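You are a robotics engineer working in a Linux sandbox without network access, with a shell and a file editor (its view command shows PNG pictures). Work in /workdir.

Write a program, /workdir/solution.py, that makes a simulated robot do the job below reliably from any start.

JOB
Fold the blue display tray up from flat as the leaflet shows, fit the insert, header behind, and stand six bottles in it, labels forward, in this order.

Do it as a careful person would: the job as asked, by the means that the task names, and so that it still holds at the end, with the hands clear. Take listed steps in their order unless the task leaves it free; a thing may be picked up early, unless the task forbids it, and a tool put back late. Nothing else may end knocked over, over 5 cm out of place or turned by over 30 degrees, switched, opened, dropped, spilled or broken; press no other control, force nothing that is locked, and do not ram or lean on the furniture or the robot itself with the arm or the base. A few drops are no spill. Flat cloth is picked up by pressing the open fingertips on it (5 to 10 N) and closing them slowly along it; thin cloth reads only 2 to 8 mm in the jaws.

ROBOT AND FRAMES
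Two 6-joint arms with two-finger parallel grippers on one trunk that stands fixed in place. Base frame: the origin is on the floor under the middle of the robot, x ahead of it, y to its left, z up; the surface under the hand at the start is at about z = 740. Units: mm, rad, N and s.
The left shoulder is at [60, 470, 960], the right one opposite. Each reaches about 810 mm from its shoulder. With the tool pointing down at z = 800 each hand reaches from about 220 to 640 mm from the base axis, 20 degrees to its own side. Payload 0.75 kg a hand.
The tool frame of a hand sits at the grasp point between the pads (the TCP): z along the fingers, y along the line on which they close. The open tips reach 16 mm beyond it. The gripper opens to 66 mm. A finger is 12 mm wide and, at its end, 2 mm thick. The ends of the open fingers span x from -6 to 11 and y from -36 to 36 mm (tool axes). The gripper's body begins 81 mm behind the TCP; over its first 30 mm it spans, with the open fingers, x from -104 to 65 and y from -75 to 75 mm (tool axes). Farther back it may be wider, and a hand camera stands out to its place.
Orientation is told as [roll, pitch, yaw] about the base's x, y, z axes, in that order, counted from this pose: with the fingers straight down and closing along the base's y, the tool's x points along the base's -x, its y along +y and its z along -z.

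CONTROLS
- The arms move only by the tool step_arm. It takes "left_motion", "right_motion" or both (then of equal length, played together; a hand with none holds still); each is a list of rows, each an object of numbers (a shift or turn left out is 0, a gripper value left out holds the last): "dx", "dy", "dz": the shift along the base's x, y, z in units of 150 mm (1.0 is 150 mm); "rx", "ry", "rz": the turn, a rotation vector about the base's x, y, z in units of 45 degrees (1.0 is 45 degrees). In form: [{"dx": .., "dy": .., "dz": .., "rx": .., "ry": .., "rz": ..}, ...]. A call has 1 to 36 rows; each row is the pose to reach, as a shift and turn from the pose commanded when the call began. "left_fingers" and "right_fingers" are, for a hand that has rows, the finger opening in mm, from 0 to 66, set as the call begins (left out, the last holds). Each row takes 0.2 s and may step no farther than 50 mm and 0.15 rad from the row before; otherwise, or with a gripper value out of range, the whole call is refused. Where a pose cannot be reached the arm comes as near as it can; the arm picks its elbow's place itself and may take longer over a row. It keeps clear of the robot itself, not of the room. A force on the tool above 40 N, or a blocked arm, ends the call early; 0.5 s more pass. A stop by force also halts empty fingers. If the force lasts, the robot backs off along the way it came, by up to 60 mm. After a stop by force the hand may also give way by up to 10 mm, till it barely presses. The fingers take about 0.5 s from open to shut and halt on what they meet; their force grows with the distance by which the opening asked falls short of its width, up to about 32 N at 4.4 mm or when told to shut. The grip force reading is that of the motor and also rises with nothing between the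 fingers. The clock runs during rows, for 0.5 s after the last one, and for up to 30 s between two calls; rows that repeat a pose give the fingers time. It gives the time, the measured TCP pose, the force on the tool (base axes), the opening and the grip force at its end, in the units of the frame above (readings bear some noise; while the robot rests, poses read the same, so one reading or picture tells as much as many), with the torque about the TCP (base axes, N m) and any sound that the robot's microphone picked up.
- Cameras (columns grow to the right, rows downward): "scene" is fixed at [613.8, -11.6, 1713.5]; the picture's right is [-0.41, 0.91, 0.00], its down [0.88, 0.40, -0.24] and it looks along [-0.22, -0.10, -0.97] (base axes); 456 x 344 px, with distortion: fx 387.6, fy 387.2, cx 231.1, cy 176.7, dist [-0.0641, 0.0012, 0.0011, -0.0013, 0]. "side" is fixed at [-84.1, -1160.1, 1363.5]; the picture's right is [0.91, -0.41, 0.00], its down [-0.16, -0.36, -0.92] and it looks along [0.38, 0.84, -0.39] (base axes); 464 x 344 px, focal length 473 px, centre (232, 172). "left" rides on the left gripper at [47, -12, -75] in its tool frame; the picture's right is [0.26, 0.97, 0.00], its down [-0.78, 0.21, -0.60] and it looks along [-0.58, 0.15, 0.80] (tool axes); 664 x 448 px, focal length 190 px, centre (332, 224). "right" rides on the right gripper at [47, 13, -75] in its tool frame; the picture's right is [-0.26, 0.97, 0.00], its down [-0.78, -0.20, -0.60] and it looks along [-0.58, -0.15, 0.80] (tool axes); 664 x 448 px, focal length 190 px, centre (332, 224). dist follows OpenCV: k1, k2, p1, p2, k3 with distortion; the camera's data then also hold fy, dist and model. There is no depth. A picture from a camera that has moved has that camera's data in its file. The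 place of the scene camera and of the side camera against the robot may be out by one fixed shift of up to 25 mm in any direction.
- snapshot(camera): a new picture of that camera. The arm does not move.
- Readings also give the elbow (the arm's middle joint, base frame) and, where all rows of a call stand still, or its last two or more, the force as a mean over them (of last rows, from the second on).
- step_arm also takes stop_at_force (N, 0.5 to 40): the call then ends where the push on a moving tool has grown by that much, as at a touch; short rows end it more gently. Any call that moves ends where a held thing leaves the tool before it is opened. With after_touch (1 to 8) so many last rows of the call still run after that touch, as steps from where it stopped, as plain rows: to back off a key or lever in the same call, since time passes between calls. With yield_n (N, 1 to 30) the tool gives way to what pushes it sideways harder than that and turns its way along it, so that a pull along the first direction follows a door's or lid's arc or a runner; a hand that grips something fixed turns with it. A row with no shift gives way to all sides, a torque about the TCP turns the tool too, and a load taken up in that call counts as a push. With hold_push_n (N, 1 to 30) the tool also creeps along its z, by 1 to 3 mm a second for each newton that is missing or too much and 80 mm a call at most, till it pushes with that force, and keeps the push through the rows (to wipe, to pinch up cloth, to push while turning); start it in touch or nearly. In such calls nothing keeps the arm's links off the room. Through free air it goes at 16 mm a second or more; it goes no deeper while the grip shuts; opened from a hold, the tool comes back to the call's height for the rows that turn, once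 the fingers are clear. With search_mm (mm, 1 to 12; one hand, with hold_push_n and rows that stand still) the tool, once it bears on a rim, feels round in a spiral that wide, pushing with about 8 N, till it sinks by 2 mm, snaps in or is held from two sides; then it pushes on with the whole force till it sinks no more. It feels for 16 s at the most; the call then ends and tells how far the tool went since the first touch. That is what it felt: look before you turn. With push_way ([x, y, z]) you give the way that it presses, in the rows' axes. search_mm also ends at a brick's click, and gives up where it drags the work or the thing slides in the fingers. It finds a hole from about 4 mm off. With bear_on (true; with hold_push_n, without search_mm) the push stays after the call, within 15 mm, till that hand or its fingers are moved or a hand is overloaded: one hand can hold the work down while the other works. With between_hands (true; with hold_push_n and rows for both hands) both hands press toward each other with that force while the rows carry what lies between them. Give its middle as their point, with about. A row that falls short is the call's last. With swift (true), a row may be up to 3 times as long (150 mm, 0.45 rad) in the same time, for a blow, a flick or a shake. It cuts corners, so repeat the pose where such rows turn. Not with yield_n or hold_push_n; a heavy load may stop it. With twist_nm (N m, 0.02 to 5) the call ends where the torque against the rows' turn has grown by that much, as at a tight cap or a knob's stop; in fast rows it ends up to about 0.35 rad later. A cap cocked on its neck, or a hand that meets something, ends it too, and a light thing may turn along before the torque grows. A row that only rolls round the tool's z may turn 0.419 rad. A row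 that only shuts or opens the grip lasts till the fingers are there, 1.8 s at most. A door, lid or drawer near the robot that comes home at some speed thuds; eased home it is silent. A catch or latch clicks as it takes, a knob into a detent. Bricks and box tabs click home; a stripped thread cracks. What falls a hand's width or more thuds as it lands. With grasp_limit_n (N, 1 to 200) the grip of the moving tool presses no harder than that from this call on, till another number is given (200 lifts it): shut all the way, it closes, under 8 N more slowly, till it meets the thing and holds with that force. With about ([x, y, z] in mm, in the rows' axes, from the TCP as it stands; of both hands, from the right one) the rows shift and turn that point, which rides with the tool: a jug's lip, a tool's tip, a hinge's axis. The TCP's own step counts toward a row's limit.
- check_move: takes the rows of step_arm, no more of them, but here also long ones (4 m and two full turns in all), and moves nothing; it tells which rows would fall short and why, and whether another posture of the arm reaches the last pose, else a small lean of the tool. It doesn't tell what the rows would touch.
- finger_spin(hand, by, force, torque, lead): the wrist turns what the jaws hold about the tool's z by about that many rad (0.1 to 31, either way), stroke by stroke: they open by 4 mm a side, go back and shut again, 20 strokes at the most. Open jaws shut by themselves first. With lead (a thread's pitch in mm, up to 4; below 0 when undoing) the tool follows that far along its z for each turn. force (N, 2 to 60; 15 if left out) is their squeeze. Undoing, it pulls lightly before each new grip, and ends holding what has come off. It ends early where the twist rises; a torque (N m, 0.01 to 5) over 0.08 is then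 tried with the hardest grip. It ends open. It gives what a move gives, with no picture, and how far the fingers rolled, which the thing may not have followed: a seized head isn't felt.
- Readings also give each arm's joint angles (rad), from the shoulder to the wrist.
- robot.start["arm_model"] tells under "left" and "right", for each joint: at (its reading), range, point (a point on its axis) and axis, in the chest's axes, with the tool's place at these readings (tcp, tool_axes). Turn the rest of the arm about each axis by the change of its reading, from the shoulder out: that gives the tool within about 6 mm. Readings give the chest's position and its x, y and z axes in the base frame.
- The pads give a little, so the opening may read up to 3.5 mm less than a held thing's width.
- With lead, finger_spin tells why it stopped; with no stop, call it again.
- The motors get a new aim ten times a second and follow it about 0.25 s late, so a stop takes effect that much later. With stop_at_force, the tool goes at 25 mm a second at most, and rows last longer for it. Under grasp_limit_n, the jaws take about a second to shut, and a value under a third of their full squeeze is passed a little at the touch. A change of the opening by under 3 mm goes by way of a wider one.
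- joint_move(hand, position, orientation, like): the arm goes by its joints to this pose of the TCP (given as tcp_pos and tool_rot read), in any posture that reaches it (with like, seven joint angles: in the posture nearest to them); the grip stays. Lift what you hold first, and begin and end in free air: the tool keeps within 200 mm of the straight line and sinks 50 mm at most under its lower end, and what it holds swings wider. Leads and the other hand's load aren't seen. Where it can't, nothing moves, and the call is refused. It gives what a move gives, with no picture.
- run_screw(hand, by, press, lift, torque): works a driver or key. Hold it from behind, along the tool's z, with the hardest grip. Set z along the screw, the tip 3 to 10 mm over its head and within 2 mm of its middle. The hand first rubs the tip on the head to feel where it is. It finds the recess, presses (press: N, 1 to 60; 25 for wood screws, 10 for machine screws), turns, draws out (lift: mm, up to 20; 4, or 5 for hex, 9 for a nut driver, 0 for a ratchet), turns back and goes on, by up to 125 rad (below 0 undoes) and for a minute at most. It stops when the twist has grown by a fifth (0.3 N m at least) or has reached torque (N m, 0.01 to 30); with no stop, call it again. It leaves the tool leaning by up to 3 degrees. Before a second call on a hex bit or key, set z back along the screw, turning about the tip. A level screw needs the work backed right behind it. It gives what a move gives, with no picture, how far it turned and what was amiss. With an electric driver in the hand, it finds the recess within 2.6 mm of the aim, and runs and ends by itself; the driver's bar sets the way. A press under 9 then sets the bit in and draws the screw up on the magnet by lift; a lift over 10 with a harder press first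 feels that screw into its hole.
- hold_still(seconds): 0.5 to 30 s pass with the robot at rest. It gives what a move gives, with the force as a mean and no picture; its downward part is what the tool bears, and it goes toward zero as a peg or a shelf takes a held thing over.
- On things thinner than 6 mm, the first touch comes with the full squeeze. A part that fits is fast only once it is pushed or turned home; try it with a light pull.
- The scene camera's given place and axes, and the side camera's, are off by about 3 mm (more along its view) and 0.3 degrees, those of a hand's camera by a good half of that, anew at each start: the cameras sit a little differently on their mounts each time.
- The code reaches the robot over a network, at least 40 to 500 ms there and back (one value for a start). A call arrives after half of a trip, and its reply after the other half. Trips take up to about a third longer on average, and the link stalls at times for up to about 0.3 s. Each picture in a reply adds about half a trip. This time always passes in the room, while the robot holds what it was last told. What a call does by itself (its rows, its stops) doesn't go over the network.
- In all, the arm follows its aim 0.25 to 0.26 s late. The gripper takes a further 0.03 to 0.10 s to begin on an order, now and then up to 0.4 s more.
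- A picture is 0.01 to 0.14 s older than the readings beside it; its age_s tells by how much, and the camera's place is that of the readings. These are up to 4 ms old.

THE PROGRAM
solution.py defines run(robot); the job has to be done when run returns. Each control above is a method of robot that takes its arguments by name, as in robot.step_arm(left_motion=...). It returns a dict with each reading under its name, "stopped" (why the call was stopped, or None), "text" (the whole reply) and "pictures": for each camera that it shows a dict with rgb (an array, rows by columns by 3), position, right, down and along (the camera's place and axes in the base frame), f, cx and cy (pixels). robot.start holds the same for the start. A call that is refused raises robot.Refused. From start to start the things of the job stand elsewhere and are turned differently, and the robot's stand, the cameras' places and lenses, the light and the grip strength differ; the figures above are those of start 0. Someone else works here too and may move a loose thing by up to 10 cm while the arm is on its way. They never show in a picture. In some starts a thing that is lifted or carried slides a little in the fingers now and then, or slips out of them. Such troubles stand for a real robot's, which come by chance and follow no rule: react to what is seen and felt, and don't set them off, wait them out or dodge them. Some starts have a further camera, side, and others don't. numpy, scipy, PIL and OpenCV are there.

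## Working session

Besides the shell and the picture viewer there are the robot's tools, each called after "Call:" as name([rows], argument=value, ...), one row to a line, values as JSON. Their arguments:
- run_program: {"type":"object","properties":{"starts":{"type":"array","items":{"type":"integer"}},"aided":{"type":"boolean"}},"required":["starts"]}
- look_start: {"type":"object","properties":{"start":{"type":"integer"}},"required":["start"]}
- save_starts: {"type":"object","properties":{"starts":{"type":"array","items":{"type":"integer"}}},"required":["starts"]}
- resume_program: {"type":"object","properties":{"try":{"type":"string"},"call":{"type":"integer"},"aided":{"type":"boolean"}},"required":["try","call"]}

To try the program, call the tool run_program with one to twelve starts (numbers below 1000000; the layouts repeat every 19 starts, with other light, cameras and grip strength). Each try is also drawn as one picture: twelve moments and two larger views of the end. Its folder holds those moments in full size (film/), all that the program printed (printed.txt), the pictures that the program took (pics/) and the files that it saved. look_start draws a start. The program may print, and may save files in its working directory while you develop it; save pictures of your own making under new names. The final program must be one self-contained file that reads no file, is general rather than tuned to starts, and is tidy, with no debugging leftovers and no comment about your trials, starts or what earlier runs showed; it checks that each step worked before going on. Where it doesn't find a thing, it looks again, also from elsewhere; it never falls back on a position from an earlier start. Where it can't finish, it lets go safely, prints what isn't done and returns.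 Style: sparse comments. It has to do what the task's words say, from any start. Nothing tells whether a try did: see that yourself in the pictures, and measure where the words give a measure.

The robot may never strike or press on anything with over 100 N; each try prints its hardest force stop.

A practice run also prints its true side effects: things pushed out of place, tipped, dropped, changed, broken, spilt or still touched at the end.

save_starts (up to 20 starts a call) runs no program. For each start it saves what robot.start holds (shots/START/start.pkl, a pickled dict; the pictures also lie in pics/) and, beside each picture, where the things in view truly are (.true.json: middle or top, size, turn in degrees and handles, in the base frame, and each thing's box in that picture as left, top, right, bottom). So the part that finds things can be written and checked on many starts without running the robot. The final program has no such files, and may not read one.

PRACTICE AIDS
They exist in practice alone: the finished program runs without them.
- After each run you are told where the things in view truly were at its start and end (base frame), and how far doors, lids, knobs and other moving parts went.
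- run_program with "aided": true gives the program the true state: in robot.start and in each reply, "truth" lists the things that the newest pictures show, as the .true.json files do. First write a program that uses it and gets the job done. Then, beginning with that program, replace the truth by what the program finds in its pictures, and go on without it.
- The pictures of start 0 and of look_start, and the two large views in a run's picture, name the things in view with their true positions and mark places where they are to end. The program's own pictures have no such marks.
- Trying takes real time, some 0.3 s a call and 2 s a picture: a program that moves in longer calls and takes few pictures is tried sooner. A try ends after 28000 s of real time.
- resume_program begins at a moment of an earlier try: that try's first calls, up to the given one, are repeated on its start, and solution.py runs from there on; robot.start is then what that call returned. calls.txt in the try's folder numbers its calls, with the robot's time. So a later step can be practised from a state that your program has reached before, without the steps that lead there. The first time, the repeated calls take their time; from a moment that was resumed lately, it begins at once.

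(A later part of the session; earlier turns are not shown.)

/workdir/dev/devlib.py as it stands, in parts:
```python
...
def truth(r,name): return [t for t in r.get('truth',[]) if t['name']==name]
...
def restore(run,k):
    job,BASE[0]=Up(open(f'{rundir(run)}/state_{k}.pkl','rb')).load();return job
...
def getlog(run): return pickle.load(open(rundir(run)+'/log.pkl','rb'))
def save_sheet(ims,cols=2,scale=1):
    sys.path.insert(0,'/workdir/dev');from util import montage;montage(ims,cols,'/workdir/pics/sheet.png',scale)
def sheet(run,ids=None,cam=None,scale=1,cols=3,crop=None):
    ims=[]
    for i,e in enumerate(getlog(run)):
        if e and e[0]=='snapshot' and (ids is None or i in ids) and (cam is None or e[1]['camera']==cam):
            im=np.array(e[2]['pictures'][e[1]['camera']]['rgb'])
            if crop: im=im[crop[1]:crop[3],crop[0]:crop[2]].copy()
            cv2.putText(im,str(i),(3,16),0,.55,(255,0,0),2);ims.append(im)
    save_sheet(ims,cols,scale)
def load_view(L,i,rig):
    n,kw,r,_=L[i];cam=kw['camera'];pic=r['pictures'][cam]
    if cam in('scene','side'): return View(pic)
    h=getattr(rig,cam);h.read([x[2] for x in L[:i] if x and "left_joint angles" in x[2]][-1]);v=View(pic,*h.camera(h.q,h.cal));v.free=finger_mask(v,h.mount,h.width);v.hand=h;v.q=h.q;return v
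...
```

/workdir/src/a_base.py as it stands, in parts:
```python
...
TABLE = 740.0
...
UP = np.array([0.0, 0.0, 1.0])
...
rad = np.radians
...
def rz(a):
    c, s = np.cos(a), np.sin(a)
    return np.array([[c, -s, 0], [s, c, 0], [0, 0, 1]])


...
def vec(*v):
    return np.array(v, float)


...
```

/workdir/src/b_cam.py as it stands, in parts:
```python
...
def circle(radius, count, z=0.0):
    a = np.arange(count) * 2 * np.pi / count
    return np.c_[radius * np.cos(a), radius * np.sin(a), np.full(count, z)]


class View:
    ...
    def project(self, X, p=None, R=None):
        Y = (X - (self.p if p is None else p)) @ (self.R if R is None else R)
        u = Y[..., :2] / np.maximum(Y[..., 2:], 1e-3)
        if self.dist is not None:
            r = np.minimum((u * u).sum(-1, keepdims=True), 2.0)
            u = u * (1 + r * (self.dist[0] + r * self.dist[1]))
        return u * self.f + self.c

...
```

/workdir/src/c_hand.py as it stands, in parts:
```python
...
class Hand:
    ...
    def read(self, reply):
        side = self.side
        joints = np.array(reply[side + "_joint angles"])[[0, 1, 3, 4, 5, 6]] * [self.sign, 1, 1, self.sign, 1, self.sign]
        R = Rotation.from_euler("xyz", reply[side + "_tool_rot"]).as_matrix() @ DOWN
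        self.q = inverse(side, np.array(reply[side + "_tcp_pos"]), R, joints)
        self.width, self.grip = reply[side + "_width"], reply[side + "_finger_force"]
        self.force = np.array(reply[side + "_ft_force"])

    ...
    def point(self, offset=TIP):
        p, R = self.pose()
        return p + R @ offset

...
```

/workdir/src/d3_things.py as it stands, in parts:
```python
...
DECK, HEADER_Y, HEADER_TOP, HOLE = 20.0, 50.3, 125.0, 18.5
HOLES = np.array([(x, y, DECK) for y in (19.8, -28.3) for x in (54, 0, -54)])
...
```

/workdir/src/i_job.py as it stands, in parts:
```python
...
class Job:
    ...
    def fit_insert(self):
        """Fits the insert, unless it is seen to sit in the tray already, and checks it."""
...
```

```bash
cd /workdir && sed -n '/## step 10 /,$p' runs/061_start226/out.txt | cut -c1-200 | head -34; echo; sed -n '/## step 10 /,/## step 11 /p' runs/061_start218/out.txt | cut -c1-200; cat > /tmp/t.py <<'EOF'
exec(open('/workdir/dev/devlib.py').read())
for run,a,b in (('061_start226',424,446),('061_start218',471,488)):
    L=getlog(run);rig=restore(run,10).rig
    for i in range(a,b):
        name,kw,r,_=L[i]
        t=truth(r,'white display insert');t=t and (t[0]['centre'],t[0]['yaw'],t[0]['tilt'])
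        u=truth(r,'blue display tray');u=u and (u[0]['centre'],u[0]['yaw'])
        if name!='step_arm': print(i,name,kw,t,u);continue
        sd='left' if 'left_motion' in kw else 'right';h=getattr(rig,sd);h.read(r)
        print(i,sd[0],len(kw[sd+'_motion']),kw.get(sd+'_fingers'),h.point()-UP*TABLE,'w%.1f'%h.width,t,u)
EOF
python3 /tmp/t.py
```

```text
## step 10 call 413 cpu 30
416 in tray 0.0 [353.1  31.6 741.6]
422 insert 6.5 6.0 (array([ 405.2, -512.8,  740. ]), -90)
424 see 353.2 31.7 -90.2 b=87.6 f=88.0 lbe=85.3 lfe=82.8 li=90.0 lo=90.0 lt=90.0 rbe=84.0 rfe=84.2 ri=90.0 ro=90.0 rt=90.0 0.0017 | rwt=89 riw=91 row=89 rbe=90 rfe=90 bw=88 fw=88 lwt=88 @353,31,741 -9
426 over insert [-0.1 -0.2  0. ] 4.65625
430 header 2.0
433 insert grip 0.0 [ 0. -0.  0.] [0. 0. 0.]
the insert: the insert is not in the hand
   FAIL at 433 [('fit_insert', 2062), ('fit', 1927), ('check_grip', 1892)]
435 insert down 17.76629668483735
442 in tray 0.0 [353.2  31.7 741.6]
448 insert 7.0 5.9 (array([ 405.6, -541.6,  740. ]), -91)
450 see 587.9 184.2 -121.3 b=87.6 f=88.0 lbe=85.3 lfe=82.8 li=90.0 lo=90.0 lt=90.0 rbe=84.0 rfe=84.2 ri=90.0 ro=90.0 rt=90.0 0.6998 | lfe=90 lwt=88 low=89 liw=92 lbe=90 fw=88 bw=88 rfe=90 @409,-250,74
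453 find 408.9 -251.1 -99.9 b=87.6 f=88.0 lbe=85.3 lfe=82.8 li=90.0 lo=90.0 lt=90.0 rbe=84.0 rfe=84.2 ri=90.0 ro=90.0 rt=90.0 0.0025 | rwt=88 lwt=88 bw=88 riw=91 fw=88 row=89 rbe=90 rfe=90 @409,-250,7
455 see 408.4 -250.2 -100.1 b=87.6 f=88.0 lbe=85.3 lfe=82.8 li=90.0 lo=90.0 lt=90.0 rbe=84.0 rfe=84.2 ri=90.0 ro=90.0 rt=90.0 0.0036 | rwt=88 riw=91 row=89 rfe=90 rbe=90 fw=88 bw=88 lwt=88 @409,-250,7
457 over insert [-0.7  0.1  0. ] 4.71875
461 header 1.7
464 insert grip 2.59375 [ 1.1  0.7 -1.1] [-0.4  0.4 -0. ]
467 insert entered -0.02401155313128811 [-0.6 -0.4 36. ]
468 insert down 4.606443926798599
473 in tray 4.4375 [ 407.3 -250.3  741.6]
## step 11 call 474 cpu 34
476 insert 6.0 5.9 (array([ 407.8, -250.4,  741.6]), -100)
480 lying []
480 survey 5 0
482 survey 6 0
484 hover [-0.9  0.1  0. ]
486 hover [0.2 0.4 0. ]
490 picked 27.1 30.1
490 bring low
bottle 1: the left arm cannot reach [453. -35. 850.]
   FAIL at 490 [('add_bottle', 2074), ('stand_in', 1780), ('bring', 1655), ('carry', 1646), ('move', 905), ('plan', 369)]
490 bring low
492 tilt 0.068 0.068 0.002

## step 10 call 458 cpu 37
461 in tray 0.0 [351.5  33.2 741.6]
467 insert 7.3 6.0 (array([ 400.7, -511.5,  740. ]), -90)
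469 see 351.9 33.3 -90.0 b=87.8 f=88.0 lbe=85.6 lfe=82.6 li=90.0 lo=90.0 lt=90.0 rbe=83.8 rfe=81.0 ri=90.0 ro=90.0 rt=90.0 0.0029 | rwt=88 riw=91 row=89 rfe=90 rbe=90 bw=88 fw=88 lwt=88 @343,33,741 -9
471 over insert [11.6 -6.3 -0. ] 3.15625
473 over insert [ 0.  -0.2 -0. ] 2.75
477 header 2.2
480 insert grip 0.96875 [-8.4  0.2 -4.2] [-0.4 -4.7  0.9]
the insert: the insert is not in the hand
   FAIL at 480 [('fit_insert', 2062), ('fit', 1927), ('check_grip', 1892)]
482 insert down 4.265485639646869
489 in tray 0.0 [351.9  33.3 741.6]
495 insert 7.4 5.9 (array([ 412.5, -573.3,  740. ]), -92)
497 see 352.0 33.4 -90.2 b=87.8 f=88.0 lbe=85.6 lfe=82.6 li=90.0 lo=90.0 lt=90.0 rbe=83.8 rfe=81.0 ri=90.0 ro=90.0 rt=90.0 0.0026 | rwt=88 riw=91 row=89 rfe=90 rbe=90 fw=88 bw=88 lwt=88 @343,33,741 -9
499 over insert [ 0.6 -0.   0. ] 4.125
503 header 1.8
506 insert grip 2.09375 [-0.9  1.2 -1.2] [-0.3  0.2  0.2]
510 insert entered 0.5278032896385323 [-0.4  0.4 36.4]
511 insert down 5.9216916423635
516 in tray 4.53125 [351.   33.9 741.6]
## step 11 call 517 cpu 40
424 snapshot {'camera': 'right'} ([405.0, -510.0, 802.0], -90.0, 0) ([353.0, 31.0, 741.0], -90.0)
425 r 32 50.0 [ 454.3 -513.3  149.6] w49.9 ([405.0, -510.0, 802.0], -90.0, 0) ([353.0, 31.0, 741.0], -90.0)
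426 snapshot {'camera': 'right'} ([405.0, -510.0, 802.0], -90.0, 0) ([353.0, 31.0, 741.0], -90.0)
427 r 3 None [ 454.8 -514.6  110.4] w49.9 ([405.0, -510.0, 802.0], -90.0, 0) ([353.0, 31.0, 741.0], -90.0)
428 r 2 None [ 455.7 -513.9   98.4] w49.9 ([405.0, -510.0, 802.0], -90.0, 0) ([353.0, 31.0, 741.0], -90.0)
429 r 6 0.0 [ 454.7 -512.    97.4] w4.4 ([404.0, -510.0, 802.0], -90.0, 0) ([353.0, 31.0, 741.0], -90.0)
430 r 2 0.0 [ 455.1 -511.8   97.4] w2.0 ([405.0, -510.0, 803.0], -91.0, 0) ([353.0, 31.0, 741.0], -90.0)
431 r 18 None [ 404.6 -181.7  109.8] w2.0 ([354.0, -211.0, 803.0], -90.0, 0) ([353.0, 31.0, 741.0], -90.0)
432 r 16 None [406.4  33.  162.4] w2.0 ([356.0, 6.0, 850.0], -90.0, 3) ([354.0, 119.0, 741.0], -90.0)
433 snapshot {'camera': 'right'} ([356.0, 7.0, 850.0], -90.0, 3) ([354.0, 119.0, 741.0], -91.0)
434 r 26 None [ 451.  -514.5  152.1] w2.0 ([400.0, -539.0, 840.0], -90.0, 4) ([409.0, -250.0, 741.0], -100.0)
435 r 9 None [ 462.  -512.1  111.8] w2.5 ([408.0, -539.0, 805.0], -91.0, 3) ([409.0, -250.0, 741.0], -100.0)
436 r 3 24.0 [ 454.6 -512.4  113.6] w24.5 ([406.0, -539.0, 802.0], -91.0, 0) ([409.0, -250.0, 741.0], -100.0)
437 r 3 None [ 455.7 -512.7  165.1] w24.5 ([406.0, -539.0, 802.0], -91.0, 0) ([409.0, -250.0, 741.0], -100.0)
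438 l 4 66.0 [246.5 559.8 214.1] w65.8 ([406.0, -539.0, 802.0], -91.0, 0) ([409.0, -250.0, 741.0], -100.0)
439 r 20 66.0 [ 246.9 -560.   219.6] w66.1 ([406.0, -539.0, 802.0], -91.0, 0) ([409.0, -250.0, 741.0], -100.0)
440 l 4 66.0 [246.8 560.8 214.9] w65.8 ([406.0, -539.0, 802.0], -91.0, 0) ([409.0, -250.0, 741.0], -100.0)
441 r 23 66.0 [354.  -27.2 179.8] w66.1 ([406.0, -539.0, 802.0], -91.0, 0) ([409.0, -250.0, 741.0], -100.0)
442 snapshot {'camera': 'right'} ([406.0, -539.0, 802.0], -91.0, 0) ([409.0, -250.0, 741.0], -100.0)
443 r 22 66.0 [ 245.1 -561.5  213.3] w66.1 ([406.0, -539.0, 802.0], -91.0, 0) ([409.0, -250.0, 741.0], -100.0)
444 snapshot {'camera': 'scene'} ([406.0, -539.0, 802.0], -91.0, 0) ([409.0, -250.0, 741.0], -100.0)
445 r 11 None [ 326.6 -303.2  174.7] w66.1 ([406.0, -539.0, 802.0], -91.0, 0) ([409.0, -250.0, 741.0], -100.0)
471 snapshot {'camera': 'right'} ([404.0, -570.0, 802.0], -91.0, 0) ([343.0, 33.0, 741.0], -90.0)
472 r 5 50.0 [ 462.1 -519.   148.1] w50.0 ([404.0, -570.0, 802.0], -91.0, 0) ([343.0, 33.0, 741.0], -90.0)
473 snapshot {'camera': 'right'} ([404.0, -570.0, 802.0], -91.0, 0) ([343.0, 33.0, 741.0], -90.0)
474 r 3 None [ 462.6 -519.7  110.9] w50.0 ([404.0, -570.0, 802.0], -91.0, 0) ([343.0, 33.0, 741.0], -90.0)
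475 r 2 None [ 462.1 -519.5   99.6] w50.0 ([404.0, -570.0, 802.0], -91.0, 0) ([343.0, 33.0, 741.0], -90.0)
476 r 6 0.0 [ 463.2 -518.4   96.9] w10.8 ([404.0, -570.0, 802.0], -91.0, 0) ([343.0, 33.0, 741.0], -90.0)
477 r 2 0.0 [ 463.1 -518.2   96.8] w2.2 ([404.0, -570.0, 803.0], -91.0, 0) ([343.0, 33.0, 741.0], -90.0)
478 r 18 None [ 402.6 -181.5  109.6] w2.2 ([344.0, -236.0, 816.0], -90.0, 1) ([343.0, 33.0, 741.0], -90.0)
479 r 16 None [400.   32.9 161. ] w2.2 ([341.0, -22.0, 866.0], -90.0, 1) ([343.0, 33.0, 741.0], -90.0)
480 snapshot {'camera': 'right'} ([341.0, -22.0, 866.0], -90.0, 1) ([343.0, 33.0, 741.0], -90.0)
481 r 26 None [ 463.5 -518.6  155.9] w2.2 ([404.0, -569.0, 859.0], -92.0, 2) ([343.0, 33.0, 741.0], -90.0)
482 r 9 None [ 466.2 -520.5   98.3] w2.2 ([406.0, -572.0, 803.0], -92.0, 0) ([343.0, 33.0, 741.0], -90.0)
483 r 3 24.0 [ 464.7 -520.3  100.1] w24.0 ([406.0, -572.0, 802.0], -92.0, 0) ([343.0, 33.0, 741.0], -90.0)
484 r 3 None [ 465.5 -519.3  148.3] w24.0 ([406.0, -572.0, 802.0], -92.0, 0) ([343.0, 33.0, 741.0], -90.0)
485 l 4 66.0 [246.7 560.5 214.4] w66.1 ([406.0, -572.0, 802.0], -92.0, 0) ([343.0, 33.0, 741.0], -90.0)
486 r 20 66.0 [ 248.8 -557.9  215.4] w65.7 ([406.0, -572.0, 802.0], -92.0, 0) ([343.0, 33.0, 741.0], -90.0)
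487 l 4 66.0 [246.4 559.6 214.9] w66.1 ([406.0, -572.0, 802.0], -92.0, 0) ([343.0, 33.0, 741.0], -90.0)
```

```bash
cd /workdir && cat > /tmp/t.py <<'EOF'
exec(open('/workdir/dev/devlib.py').read())
ims=[]
for run,ids in (('061_start226',(426,433,464)),('061_start218',(471,480,506))):
    L=getlog(run)
    for i in ids:
        im=np.array(L[i][2]['pictures']['right']['rgb']);cv2.putText(im,run[-3:]+' '+str(i),(3,16),0,.55,(255,0,0),2);ims.append(im)
save_sheet(ims,3,1)
EOF
python3 /tmp/t.py
```

```text
(no output)
```

View /workdir/pics/sheet.png

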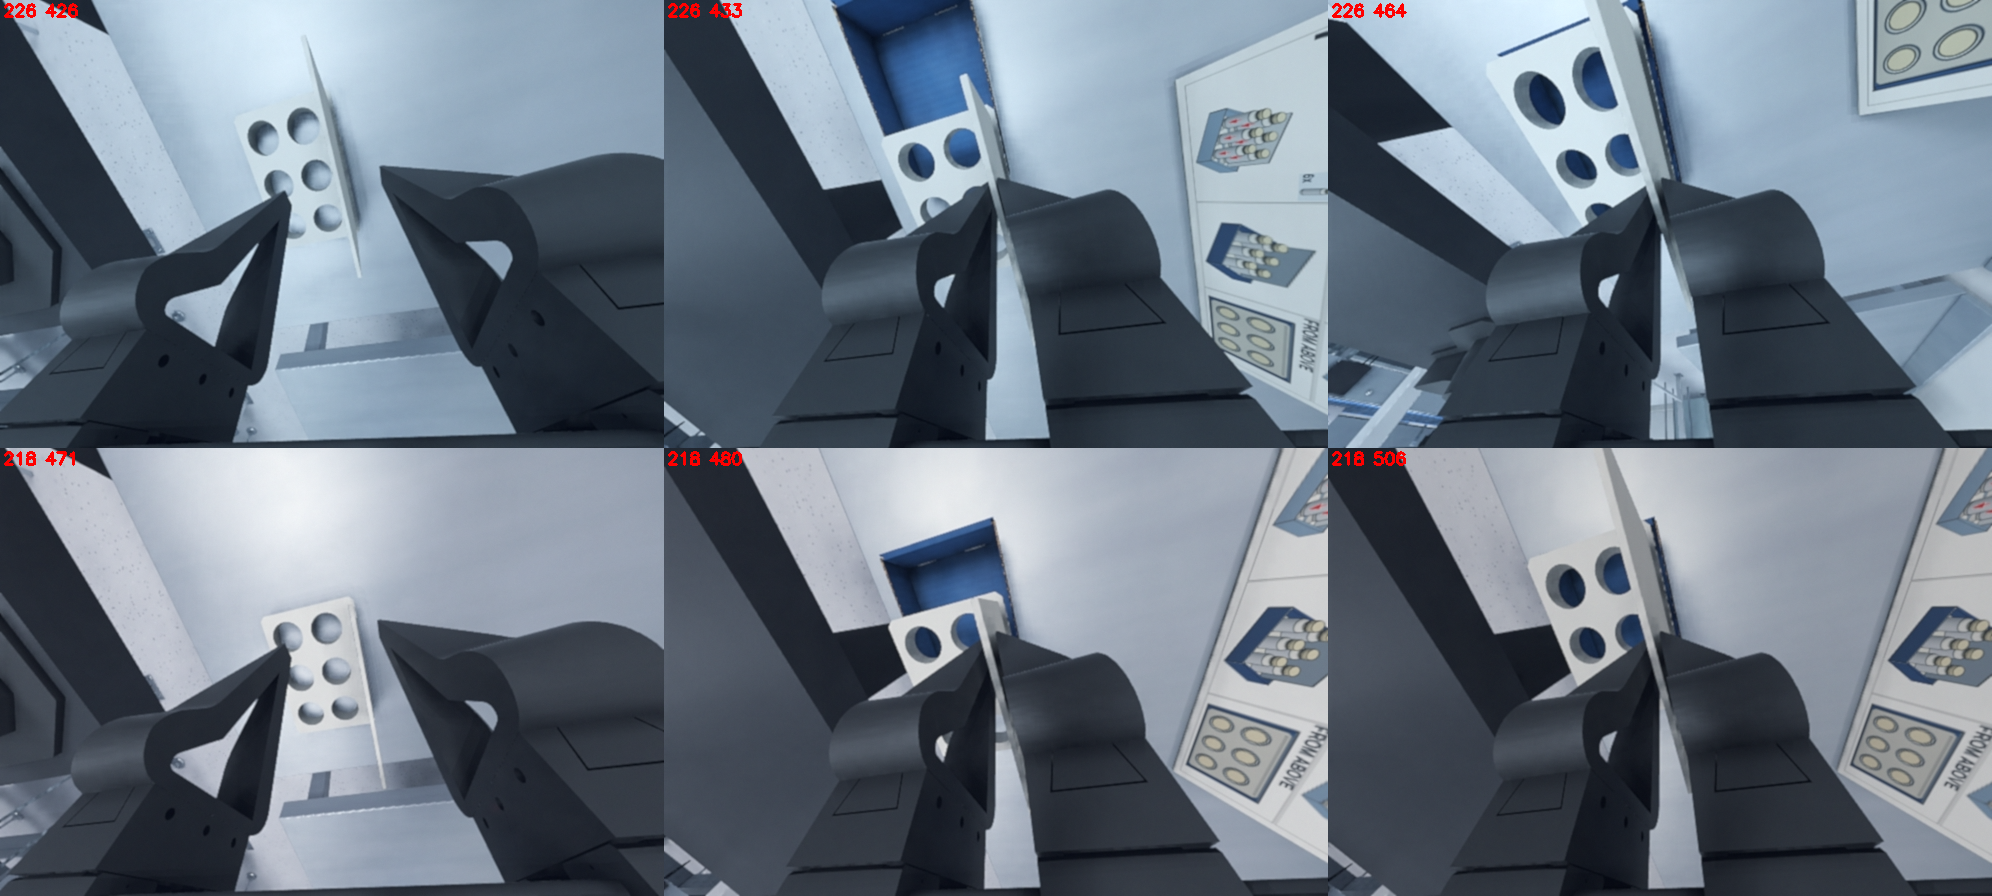

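```bash
cd /workdir && sed -n '/## step 9 /,/## step 12 /p' runs/056_start137/out.txt | cut -c1-230 | sed 's/b=8.*rt=90.0//' | head -60; echo ======; sed -n '/## step 11 /,/## step 12 /p' runs/061_start211/out.txt | cut -c1-120 | awk 'NR<26 || NR>60'
```

```text
## step 9 call 393 cpu 29
396 in tray 0.0 [354.6  38.2 741.6]
402 insert 6.3 5.4 (array([ 400.3, -512.3,  740. ]), -90)
404 see 354.5 38.7 -89.7  0.0043 | rwt=89 riw=91 row=89 rbe=90 rfe=90 fw=89 bw=86 lwt=90 @351,45,741 -89 t0
406 over insert [ 0.8 -0.2 -0. ] 4.53125
410 header 2.0
413 insert grip 2.15625 [-0.3  0.8 -1.1] [-0.2 -0.5  0.2]
417 insert entered -2.611588848393122 [-1.2 -0.9 33.3]
418 insert down 6.509274127647643
423 in tray 4.875 [354.7  39.6 741.6]
## step 10 call 424 cpu 30
426 insert 8.4 4.9 (array([353. ,  39.8, 741.6]), -89)
428 hover [ 4.  -1.3  0. ]
430 hover [-0.4  0.6  0. ]
434 picked 27.3 25.0
434 bring low
437 tilt 0.049 0.041 0.055
437 grip 0.049 0.000 [0.5 0.4 1. ] [0.5 0.4 1. ]
437 hole 0 [0.7 0.1 0. ] 4.2 -4
440 entered -0.7 [ 1.  -0.7]
441 seated 1.4
444 stands [1.3 0.5] 0.05
## step 11 call 444 cpu 31
446 hover [ 3.6 -0.6  0. ]
448 hover [0.3 0.2 0. ]
450 hover [-0.4  0.6  0. ]
454 picked 27.6 25.4
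454 bring low
457 tilt 0.052 0.051 0.011
457 grip 0.052 0.000 [0.2 0.3 2.5] [0.2 0.3 2.5]
457 hole 3 [ 0.5 -0.5  0. ] 3.2 -2
460 entered -0.1 [-0.2 -0.4]
461 seated 0.8
464 stands [0.6 1. ] 0.06
## step 12 call 464 cpu 31
======
## step 11 call 475 cpu 74
477 insert 8.2 3.2 (array([353.3,  42.3, 741.6]), -90)
479 insert 8.4 3.1 (array([353.4,  42. , 741.6]), -90)
481 insert 8.4 3.4 (array([353.4,  42.6, 741.6]), -90)
483 insert 8.1 2.7 (array([352.4,  41.9, 741.6]), -90)
485 insert 6.6 3.1 (array([351.7,  41.5, 741.6]), -90)
487 insert 8.6 3.4 (array([353.2,  41.7, 741.6]), -90)
489 insert 8.9 3.4 (array([353.1,  42. , 741.6]), -90)
491 insert 7.5 2.8 (array([352.6,  41.5, 741.6]), -90)
493 insert 6.1 2.7 (array([354.2,  42.3, 741.6]), -89)
495 insert 8.6 3.3 (array([353.3,  42.1, 741.6]), -90)
497 insert 8.7 3.0 (array([353.3,  42.1, 741.6]), -90)
499 insert 7.7 2.8 (array([352.3,  41.9, 741.6]), -90)
501 insert 4.6 2.7 (array([352.2,  43.2, 741.6]), -90)
503 insert 8.7 3.5 (array([353.6,  42. , 741.6]), -90)
505 insert 8.8 3.1 (array([353.5,  42.2, 741.6]), -90)
507 insert 7.9 3.2 (array([352.3,  42.2, 741.6]), -90)
509 insert 9.4 3.4 (array([353.9,  41. , 741.6]), -90)
511 insert 8.2 3.2 (array([353.3,  42. , 741.6]), -90)
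513 insert 8.4 3.5 (array([353.6,  42.3, 741.6]), -90)
515 insert 7.5 2.9 (array([352.4,  41.9, 741.6]), -90)
bottle 1: the insert was not found
   FAIL at 515 [('add_bottle', 2072), ('find', 1848)]
519 insert 8.2 3.2 (array([353.1,  41.9, 741.6]), -90)
521 insert 8.5 3.5 (array([353.3,  41.8, 741.6]), -90)
591 insert 8.1 3.1 (array([352.2,  41.9, 741.6]), -90)
593 insert 9.6 3.7 (array([353.4,  41.1, 741.6]), -90)
595 insert 8.3 3.1 (array([353.3,  42. , 741.6]), -90)
597 insert 8.5 3.3 (array([353.5,  42.3, 741.6]), -90)
599 insert 7.7 2.8 (array([352.7,  41.9, 741.6]), -90)
bottle 1: the insert was not found
   FAIL at 599 [('add_bottle', 2072), ('find', 1848)]
603 insert 8.1 3.2 (array([352.9,  42. , 741.6]), -90)
605 insert 8.5 3.3 (array([353.2,  41.8, 741.6]), -90)
607 insert 8.9 3.5 (array([353.5,  42.2, 741.6]), -90)
609 insert 8.0 3.0 (array([352.8,  41.9, 741.6]), -90)
611 insert 6.7 2.9 (array([352.1,  42. , 741.6]), -90)
613 insert 8.8 3.0 (array([353. ,  41.8, 741.6]), -90)
615 insert 8.8 3.3 (array([353.3,  42.2, 741.6]), -90)
617 insert 7.8 3.1 (array([352.5,  42. , 741.6]), -90)
619 insert 6.2 2.8 (array([353.9,  42.6, 741.6]), -90)
621 insert 8.4 3.3 (array([353. ,  41.9, 741.6]), -90)
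623 insert 8.7 3.3 (array([353.2,  42.1, 741.6]), -90)
625 insert 7.7 2.8 (array([352.3,  41.9, 741.6]), -90)
627 insert 4.6 2.7 (array([352.3,  43.2, 741.6]), -90)
629 insert 8.8 3.2 (array([353.5,  41.8, 741.6]), -90)
631 insert 8.6 3.2 (array([353.4,  42.1, 741.6]), -90)
633 insert 7.8 2.9 (array([352.5,  41.8, 741.6]), -90)
635 insert 9.3 3.7 (array([353.9,  41. , 741.6]), -90)
637 insert 8.0 3.2 (array([353.2,  42. , 741.6]), -90)
639 insert 8.4 3.1 (array([353.5,  41.9, 741.6]), -90)
641 insert 7.8 3.0 (array([352.8,  41.8, 741.6]), -90)
bottle 1: the insert was not found
   FAIL at 641 [('add_bottle', 2072), ('find', 1848)]
645 insert 8.1 3.2 (array([353.2,  41.8, 741.6]), -90)
647 insert 8.5 3.2 (array([353.5,  42.3, 741.6]), -90)
649 insert 8.6 3.3 (array([353.4,  42.2, 741.6]), -90)
651 insert 8.0 2.8 (array([352.9,  42. , 741.6]), -90)
653 insert 6.6 3.0 (array([351.7,  41.6, 741.6]), -90)
655 insert 8.4 3.2 (array([353.4,  42.1, 741.6]), -90)
657 insert 8.8 3.3 (array([353.6,  42.3, 741.6]), -90)
659 insert 7.7 2.8 (array([352.5,  41.9, 741.6]), -90)
661 insert 6.1 2.7 (array([353.9,  42.8, 741.6]), -90)
663 insert 8.4 3.3 (array([353.3,  41.9, 741.6]), -90)
665 insert 8.7 3.1 (array([353.6,  42.3, 741.6]), -90)
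667 insert 7.8 2.9 (array([352.6,  41.9, 741.6]), -90)
669 insert 4.7 2.5 (array([352.2,  43.1, 741.6]), -90)
671 insert 8.6 3.0 (array([353.3,  42.1, 741.6]), -90)
673 insert 8.7 3.2 (array([353.7,  42.2, 741.6]), -90)
675 insert 7.8 3.0 (array([352.9,  42. , 741.6]), -90)
677 insert 9.6 3.7 (array([353.5,  41.3, 741.6]), -90)
679 insert 8.1 3.4 (array([353.1,  42. , 741.6]), -90)
681 insert 8.4 3.3 (array([353.2,  42.2, 741.6]), -90)
683 insert 7.8 3.0 (array([352.7,  42.2, 741.6]), -90)
bottle 1: the insert was not found
   FAIL at 683 [('add_bottle', 2072), ('find', 1848)]
687 insert 8.2 3.2 (array([352.9,  41.6, 741.6]), -90)
689 insert 8.5 3.1 (array([353.3,  42.3, 741.6]), -90)
691 insert 8.6 3.2 (array([353.5,  42.3, 741.6]), -90)
693 insert 7.8 3.1 (array([352.4,  41.7, 741.6]), -90)
695 insert 6.5 3.1 (array([352. ,  42.5, 741.6]), -90)
697 insert 8.6 3.6 (array([353.1,  41.7, 741.6]), -90)
699 insert 8.6 3.3 (array([353.3,  41.9, 741.6]), -90)
701 insert 7.7 2.9 (array([352.8,  41.9, 741.6]), -90)
703 insert 6.1 2.7 (array([353.8,  42.4, 741.6]), -90)
705 insert 8.3 3.2 (array([353.3,  41.8, 741.6]), -90)
707 insert 8.6 3.4 (array([353.3,  42.2, 741.6]), -90)
709 insert 7.8 2.9 (array([352.9,  41.8, 741.6]), -90)
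711 insert 4.5 2.8 (array([352. ,  42.9, 741.6]), -90)
713 insert 8.6 3.2 (array([353.2,  41.8, 741.6]), -90)
715 insert 8.8 3.2 (array([353.4,  42.2, 741.6]), -90)
717 insert 8.1 2.9 (array([352.3,  41.6, 741.6]), -90)
719 insert 9.5 4.1 (array([353.3,  40.9, 741.6]), -90)
723 lying []
723 survey 3 0
725 survey 6 0
727 hover [-2.5  1.3  0. ]
729 hover [ 0.8 -1.3  0. ]
731 hover [ 0.6 -0.   0. ]
736 picked 27.3 26.1
736 bring low
739 tilt 0.033 0.034 0.002
739 grip 0.033 0.000 [-0.8  0.5  6.4] [-0.8  0.5  6.4]
739 hole 0 [-0.4  1.9  0. ] 3.6 2
742 entered 1.3 [ 0.1 -0.2]
743 seated 1.5
746 stands [-0.3  0.5] 0.05
## step 12 call 746 cpu 94
```

```bash
cd /workdir && cat > dev/jumps.py <<'EOF'
exec(open('/workdir/dev/devlib.py').read())
def jumps(run):
    L=getlog(run);last={}
    for i,e in enumerate(L):
        if not e: continue
        r=e[2]
        if 'left_tcp_pos' in r: tcp=[np.array(r[s+'_tcp_pos']) for s in('left','right')]
        now={}
        for t in r.get('truth',[]):
            if t['name'] in('blue display tray','white display insert','syrup bottle'): now.setdefault(t['name'],[]).append(np.array(t['centre']))
        for n,ps in now.items():
            if n in last and len(last[n][0])==len(ps):
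                for p in ps:
                    d=min(np.linalg.norm(p-q) for q in last[n][0])
                    q=[q for q in last[n][0] if min(np.linalg.norm(q-pp) for pp in ps)>8]
                    if d>15 and q and min(np.linalg.norm(t-p) for t in tcp)>130 and min(np.linalg.norm(t-q[0]) for t in last[n][1])>130: print(run,i,n,q[0],'->',p,'hands',*[t for t in tcp])
            last[n]=ps,tcp
for d in sorted(glob.glob('/workdir/runs/%s_*'%sys.argv[1])): jumps(os.path.basename(d))
EOF
python3 dev/jumps.py 061
```

```text
061_start226 432 blue display tray [353.  31. 741.] -> [354. 119. 741.] hands [253.  560.5 967.6] [405.6  25.8 916.5]
061_start226 434 blue display tray [354. 119. 741.] -> [ 409. -250.  741.] hands [253.1 560.5 967.6] [ 449.7 -522.4  903.1]
```

```bash
cd /workdir && sed -n '/## step 12 /,/## step 15 /p' runs/056_start137/out.txt | cut -c1-130 | grep -v -E "hover|tilt|bring|picked" | head -50; cat > /tmp/t.py <<'EOF'
exec(open('/workdir/dev/devlib.py').read())
ims=[]
for run,i in (('061_start211',477),('061_start211',719),('061_start210',None)):
    L=getlog(run);job=restore(run,11)
    i=i or [k for k in range(BASE[0],len(L)) if L[k][0]=='snapshot'][0]
    v=load_view(L,i,job.rig)
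    pose,rims=fit_insert(v,job.insert.pose);print(rims,v.table)
    u=v.project(pose[0]);x,y=u.astype(int)
    im=cv2.resize(v.rgb[y-70:y+70,x-80:x+80],None,fx=4,fy=4,interpolation=cv2.INTER_CUBIC)
    for h in HOLES:
        for q in v.project((h+circle(HOLE,16))@pose[1].T+pose[0]): cv2.circle(im,tuple(np.round((q-(x-80,y-70)+.5)*4-.5).astype(int).tolist()),1,(255,0,0),-1)
    ims.append(im)
save_sheet(ims,3,1)
EOF
python3 /tmp/t.py
```

```text
## step 12 call 464 cpu 31
475 grip 0.043 0.000 [-1.6  0.4 17.4] [-1.6  0.4 17.4]
475 hole 1 [ 0.6 -6.   0. ] 1.4 15
478 entered 7.2 [ 3.5 -1.7]
bottle 3: a bottle does not go into its hole
   FAIL at 478 [('add_bottle', 2028), ('stand_in', 1751)]
481 grip 0.053 0.000 [0.6 0.8 0.2] [0.6 0.8 0.2]
483 down -0.3135282564643127
493 stands [0.1 0.1] 0.52
495 insert 6.4 3.7 (array([350.4, -24.2, 741.6]), -95)
499 lying []
499 survey 3 0
501 survey 4 0
512 grip 0.060 0.000 [-0.8  0.2  1. ] [-0.8  0.2  1. ]
512 hole 1 [ 0.1 -0.2  0. ] 3.1 -0
515 entered 0.5 [0.2 1.1]
516 seated 1.5
519 stands [1.6 0.9] 0.08
## step 13 call 519 cpu 35
530 grip 0.059 0.000 [-0.8  0.2  0.5] [-0.8  0.2  0.5]
530 hole 4 [ 0.8 -0.2 -0. ] 1.6 -2
533 entered 10.5 [ 2.  -3.3]
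bottle 4: a bottle does not go into its hole
   FAIL at 533 [('add_bottle', 2028), ('stand_in', 1751)]
536 grip 0.076 0.000 [-0.2  0.6 -0.1] [-0.2  0.6 -0.1]
538 down 3.33136683226806
548 stands [0.8 0.8] 0.56
550 insert 6.1 2.2 (array([351.8, -23.4, 741.6]), -95)
554 lying []
554 survey 2 0
556 survey 3 0
567 grip 0.053 0.000 [0.2 0.3 1.5] [0.2 0.3 1.5]
567 hole 4 [-0.3 -1.2  0. ] 1.6 -1
570 entered 1.2 [-0.2 -0.2]
571 seated 1.5
574 stands [ 0.4 -0.4] 0.04
## step 14 call 574 cpu 39
585 grip 0.055 0.000 [0.4 0.4 5.2] [0.4 0.4 5.2]
585 hole 2 [-0.2  0.4 -0. ] 1.7 -1
588 entered 0.6 [0.8 0.2]
589 seated -0.0
592 stands [-0.5  0.6] 0.05
## step 15 call 592 cpu 39
3.15625 [169.  181.2 194.1]
4.09375 [151.7 162.8 174.9]
4.96875 [160.5 169.2 172.1]
```

View /workdir/pics/sheet.png

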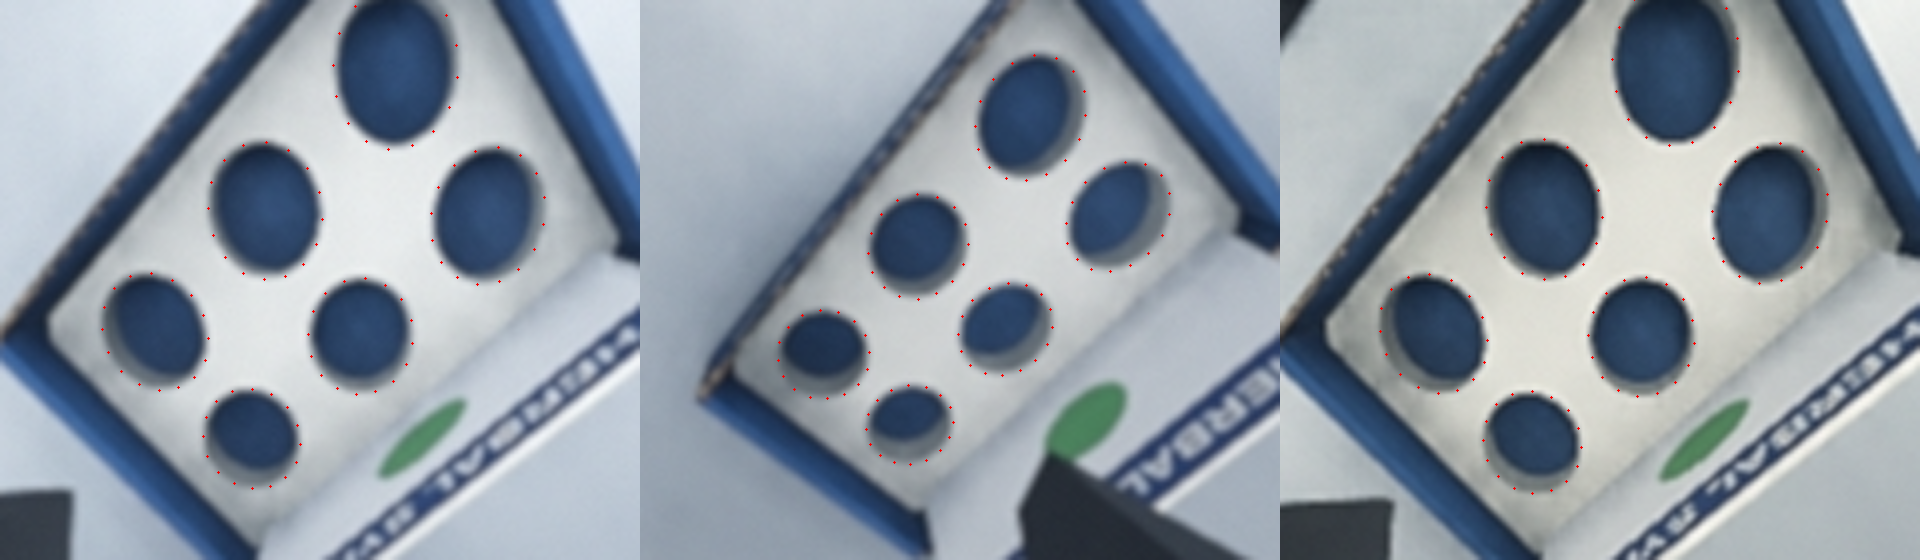

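```bash
cd /workdir && cat > dev/entries.py <<'EOF'
exec(open('/workdir/dev/devlib.py').read())
import re
for d in sorted(glob.glob('/workdir/runs/%s_*'%sys.argv[1])):
    run=os.path.basename(d);L=getlog(run);lines=open(d+'/out.txt').read().split('\n')
    for k,l in enumerate(lines):
        m=re.match(r'(\d+) entered (\S+)',l)
        if not m: continue
        i=int(m[1]);h=[x for x in lines[:k] if re.match(r'\d+ hole ',x)][-1];n=int(h.split()[2])
        g=[x for x in lines[:k] if re.match(r'\d+ grip ',x)][-1]
        out=[]
        for j in (i-1,i):
            r=L[j][2];t=truth(r,'white display insert')[0];R=rz(rad(t['yaw']));c=vec(*t['centre'])
            b=max(truth(r,'syrup bottle'),key=lambda b:b['centre'][2])
            out.append('%s z%d t%s'%(((vec(*b['centre'])-c)@R)[:2]-HOLES[n,:2],b['centre'][2]-790,b['tilt']))
        print(run[-3:],i,'hole',n,'lag',m[2],*out,'|',' '.join(h.split()[3:]),'|',g.split(']')[0].split('[')[1], '<<<<'*(float(m[2])>4))
print(t,b)
EOF
python3 dev/entries.py 061
```

```text
210 504 hole 0 lag 9.7 [1.  0.2] z27 t0 [2.  2.2] z20 t1 | [-0.3 0.4 0. ] 4.3 2 | -0.5  0.   2.5 <<<<
210 541 hole 0 lag -0.8 [-1.   0.2] z26 t0 [ 1.  -0.8] z10 t0 | [-0.2 0.4 0. ] 4.3 0 | 0.1 0.1 3.  
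210 563 hole 3 lag 0.6 [-1.  -0.7] z24 t0 [-1.   0.3] z10 t0 | [0.3 0.3 0. ] 3.2 -1 | -0.7  0.2  1.  
210 583 hole 1 lag 1.4 [ 0.  -1.8] z24 t0 [0.  0.2] z10 t0 | [-0.2 -0.4 0. ] 2.8 2 | -0.8 -0.2  1.2 
210 601 hole 4 lag 1.2 [ 1.  -0.7] z25 t0 [ 1.  -0.7] z11 t0 | [ 0.1 -0.4 -0. ] 1.7 -1 | -0.   0.1  2.3 
210 626 hole 2 lag -0.2 [ 1.  -0.8] z26 t0 [0.  0.2] z10 t0 | [ 0.3 0.2 -0. ] 1.5 -2 | -0.2 -0.1  3.7 
210 644 hole 5 lag -1.1 [ 1.  -0.7] z27 t1 [ 2.  -0.7] z9 t1 | [ 0.2 -0.4 -0. ] 0.9 -3 | -2.2  0.1  1.5 
211 742 hole 0 lag 1.3 [-0.7 -2.7] z27 t0 [-0.7 -2.7] z13 t0 | [-0.4 1.9 0. ] 3.6 2 | -0.8  0.5  6.4 
211 760 hole 3 lag -0.5 [ 0.5 -2.7] z29 t0 [ 1.  -1.7] z12 t0 | [-0.2 -0.3 -0. ] 2.6 -2 | -2.6  0.6  6.9 
211 780 hole 1 lag 1.6 [-1.  -3.8] z25 t1 [ 0.  -0.8] z14 t1 | [-1.9 -0. -0. ] 2.3 -2 | -1.   0.6  6.3 
211 798 hole 4 lag 2.0 [ 1.  -1.7] z25 t0 [-1.  -1.7] z11 t0 | [ 0.5 -0.7 -0. ] 1.7 -1 | -0.5  0.3  3.3 
211 824 hole 2 lag 1.5 [-3.  -3.8] z27 t0 [-0.7 -0.8] z14 t0 | [-2.6 1.9 -0. ] 1.1 -1 | -0.5  0.5  6.9 
211 844 hole 5 lag 0.3 [ 0.5 -1.8] z29 t1 [ 0.5 -1.8] z12 t1 | [ 0.5 -1.1 -0. ] 0.8 -3 | -1.4  0.6  5.2 
214 584 hole 0 lag 8.2 [-0.3 -1.9] z25 t1 [ 1.7 -1.8] z19 t0 | [-0.6 0.8 0. ] 5.0 -1 | 0.3 0.5 3.1 <<<<
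214 623 hole 0 lag 2.8 [ 0.7 -1.8] z22 t0 [ 1.7 -1.8] z12 t0 | [-0.9 0.2 0. ] 4.9 -0 | 0.2 0.2 1.4 
214 643 hole 3 lag 1.1 [-0.5 -0.8] z25 t0 [-0.5 -0.8] z11 t0 | [ 0.3 -0.8 0. ] 3.5 -2 | 0.5 0.4 1.6 
214 664 hole 1 lag 0.7 [-0.3 -0.8] z22 t0 [-1.3 -0.8] z10 t0 | [0.4 0.1 0. ] 3.3 5 | -1.9  0.3  0.9 
214 690 hole 4 lag 1.7 [-0.5  0.3] z23 t0 [-0.5 -0.7] z10 t0 | [ 0.2 -0.7 0. ] 1.6 0 | -0.5  0.2 -0.  
214 709 hole 2 lag 1.1 [0.6 0.3] z26 t1 [ 0.7 -1.7] z11 t1 | [-0.1 0.2 -0. ] 1.7 -3 | 0.3 0.5 1.8 
214 729 hole 5 lag 0.6 [-1.5 -0.7] z25 t0 [-0.5 -0.7] z9 t0 | [-0.3 -0.3 -0. ] 1.0 -0 | -0.6  0.  -0.4 
218 540 hole 0 lag 2.0 [-1.  -0.8] z25 t0 [ 1.  -0.8] z12 t0 | [0.1 0.1 0. ] 4.3 -4 | -0.1  0.2  3.  
218 558 hole 3 lag 2.7 [ 0.  -0.7] z27 t0 [ 0.  -0.7] z13 t0 | [ 0.6 -1.6 0. ] 3.1 -4 | 0.  0.1 2.9 
218 583 hole 1 lag -2.1 [ 1.  -0.8] z25 t0 [1.  1.2] z7 t0 | [ 0.2 -0.3 0. ] 3.1 -3 | -0.2  0.1 -0.  
218 602 hole 4 lag 0.4 [-0.   0.3] z24 t0 [-0.   0.3] z8 t0 | [ 0.9 0.1 -0. ] 1.7 -1 | -1.8  0.2 -2.2 
218 620 hole 2 lag 0.5 [ 1.  -0.8] z26 t0 [ 0.  -1.8] z11 t0 | [-0.1 -0.3 -0. ] 1.6 0 | 0.6 0.2 1.8 
218 640 hole 5 lag -0.7 [ 0.  -0.7] z25 t1 [ 0.  -0.7] z8 t1 | [ 0.3 0.6 -0. ] 1.0 -18 | -4.7 -0.6 10.9 
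220 456 hole 0 lag -0.7 [1.4 0.2] z27 t0 [ 0.3 -0.7] z9 t0 | [-0.9 0.1 0. ] 4.3 0 | -1.   0.3  1.5 
220 474 hole 3 lag -0.2 [ 0.5 -1.7] z26 t0 [ 0.5 -0.7] z10 t0 | [ 0.4 -0.3 0. ] 3.0 -1 | 0.6 0.3 3.3 
220 500 hole 1 lag -0.4 [ 0.3 -1.8] z25 t1 [ 2.3 -0.8] z9 t1 | [-0.4 0. 0. ] 2.9 -3 | -0.3  0.3  1.6 
220 524 hole 4 lag -0.2 [-0.5 -0.7] z25 t1 [ 0.5 -0.7] z9 t1 | [ 0.7 -0.4 0. ] 1.7 -3 | -1.2  0.4  0.7 
220 549 hole 2 lag -0.1 [ 1.3 -0.9] z25 t1 [1.3 0.1] z9 t1 | [-0.2 0.2 0. ] 1.6 -2 | -0.5 -0.   1.9 
220 572 hole 5 lag 0.6 [ 0.5 -0.8] z25 t0 [1.5 0.2] z11 t0 | [ 0.3 -0.2 -0. ] 0.9 -1 | -1.3  0.   4.6 
{'name': 'white display insert', 'centre': [351.0, 38.0, 804.0], 'size': [166.0, 111.0, 125.0], 'yaw': -89.0, 'tilt': 0, 'foot_top_z': [742.0, 867.0]} {'name': 'syrup bottle', 'centre': [322.0, 90.0, 801.0], 'size': [35.0, 35.0, 96.0], 'yaw': -89.0, 'tilt': 0, 'foot_top_z': [753.0, 849.0]}
```

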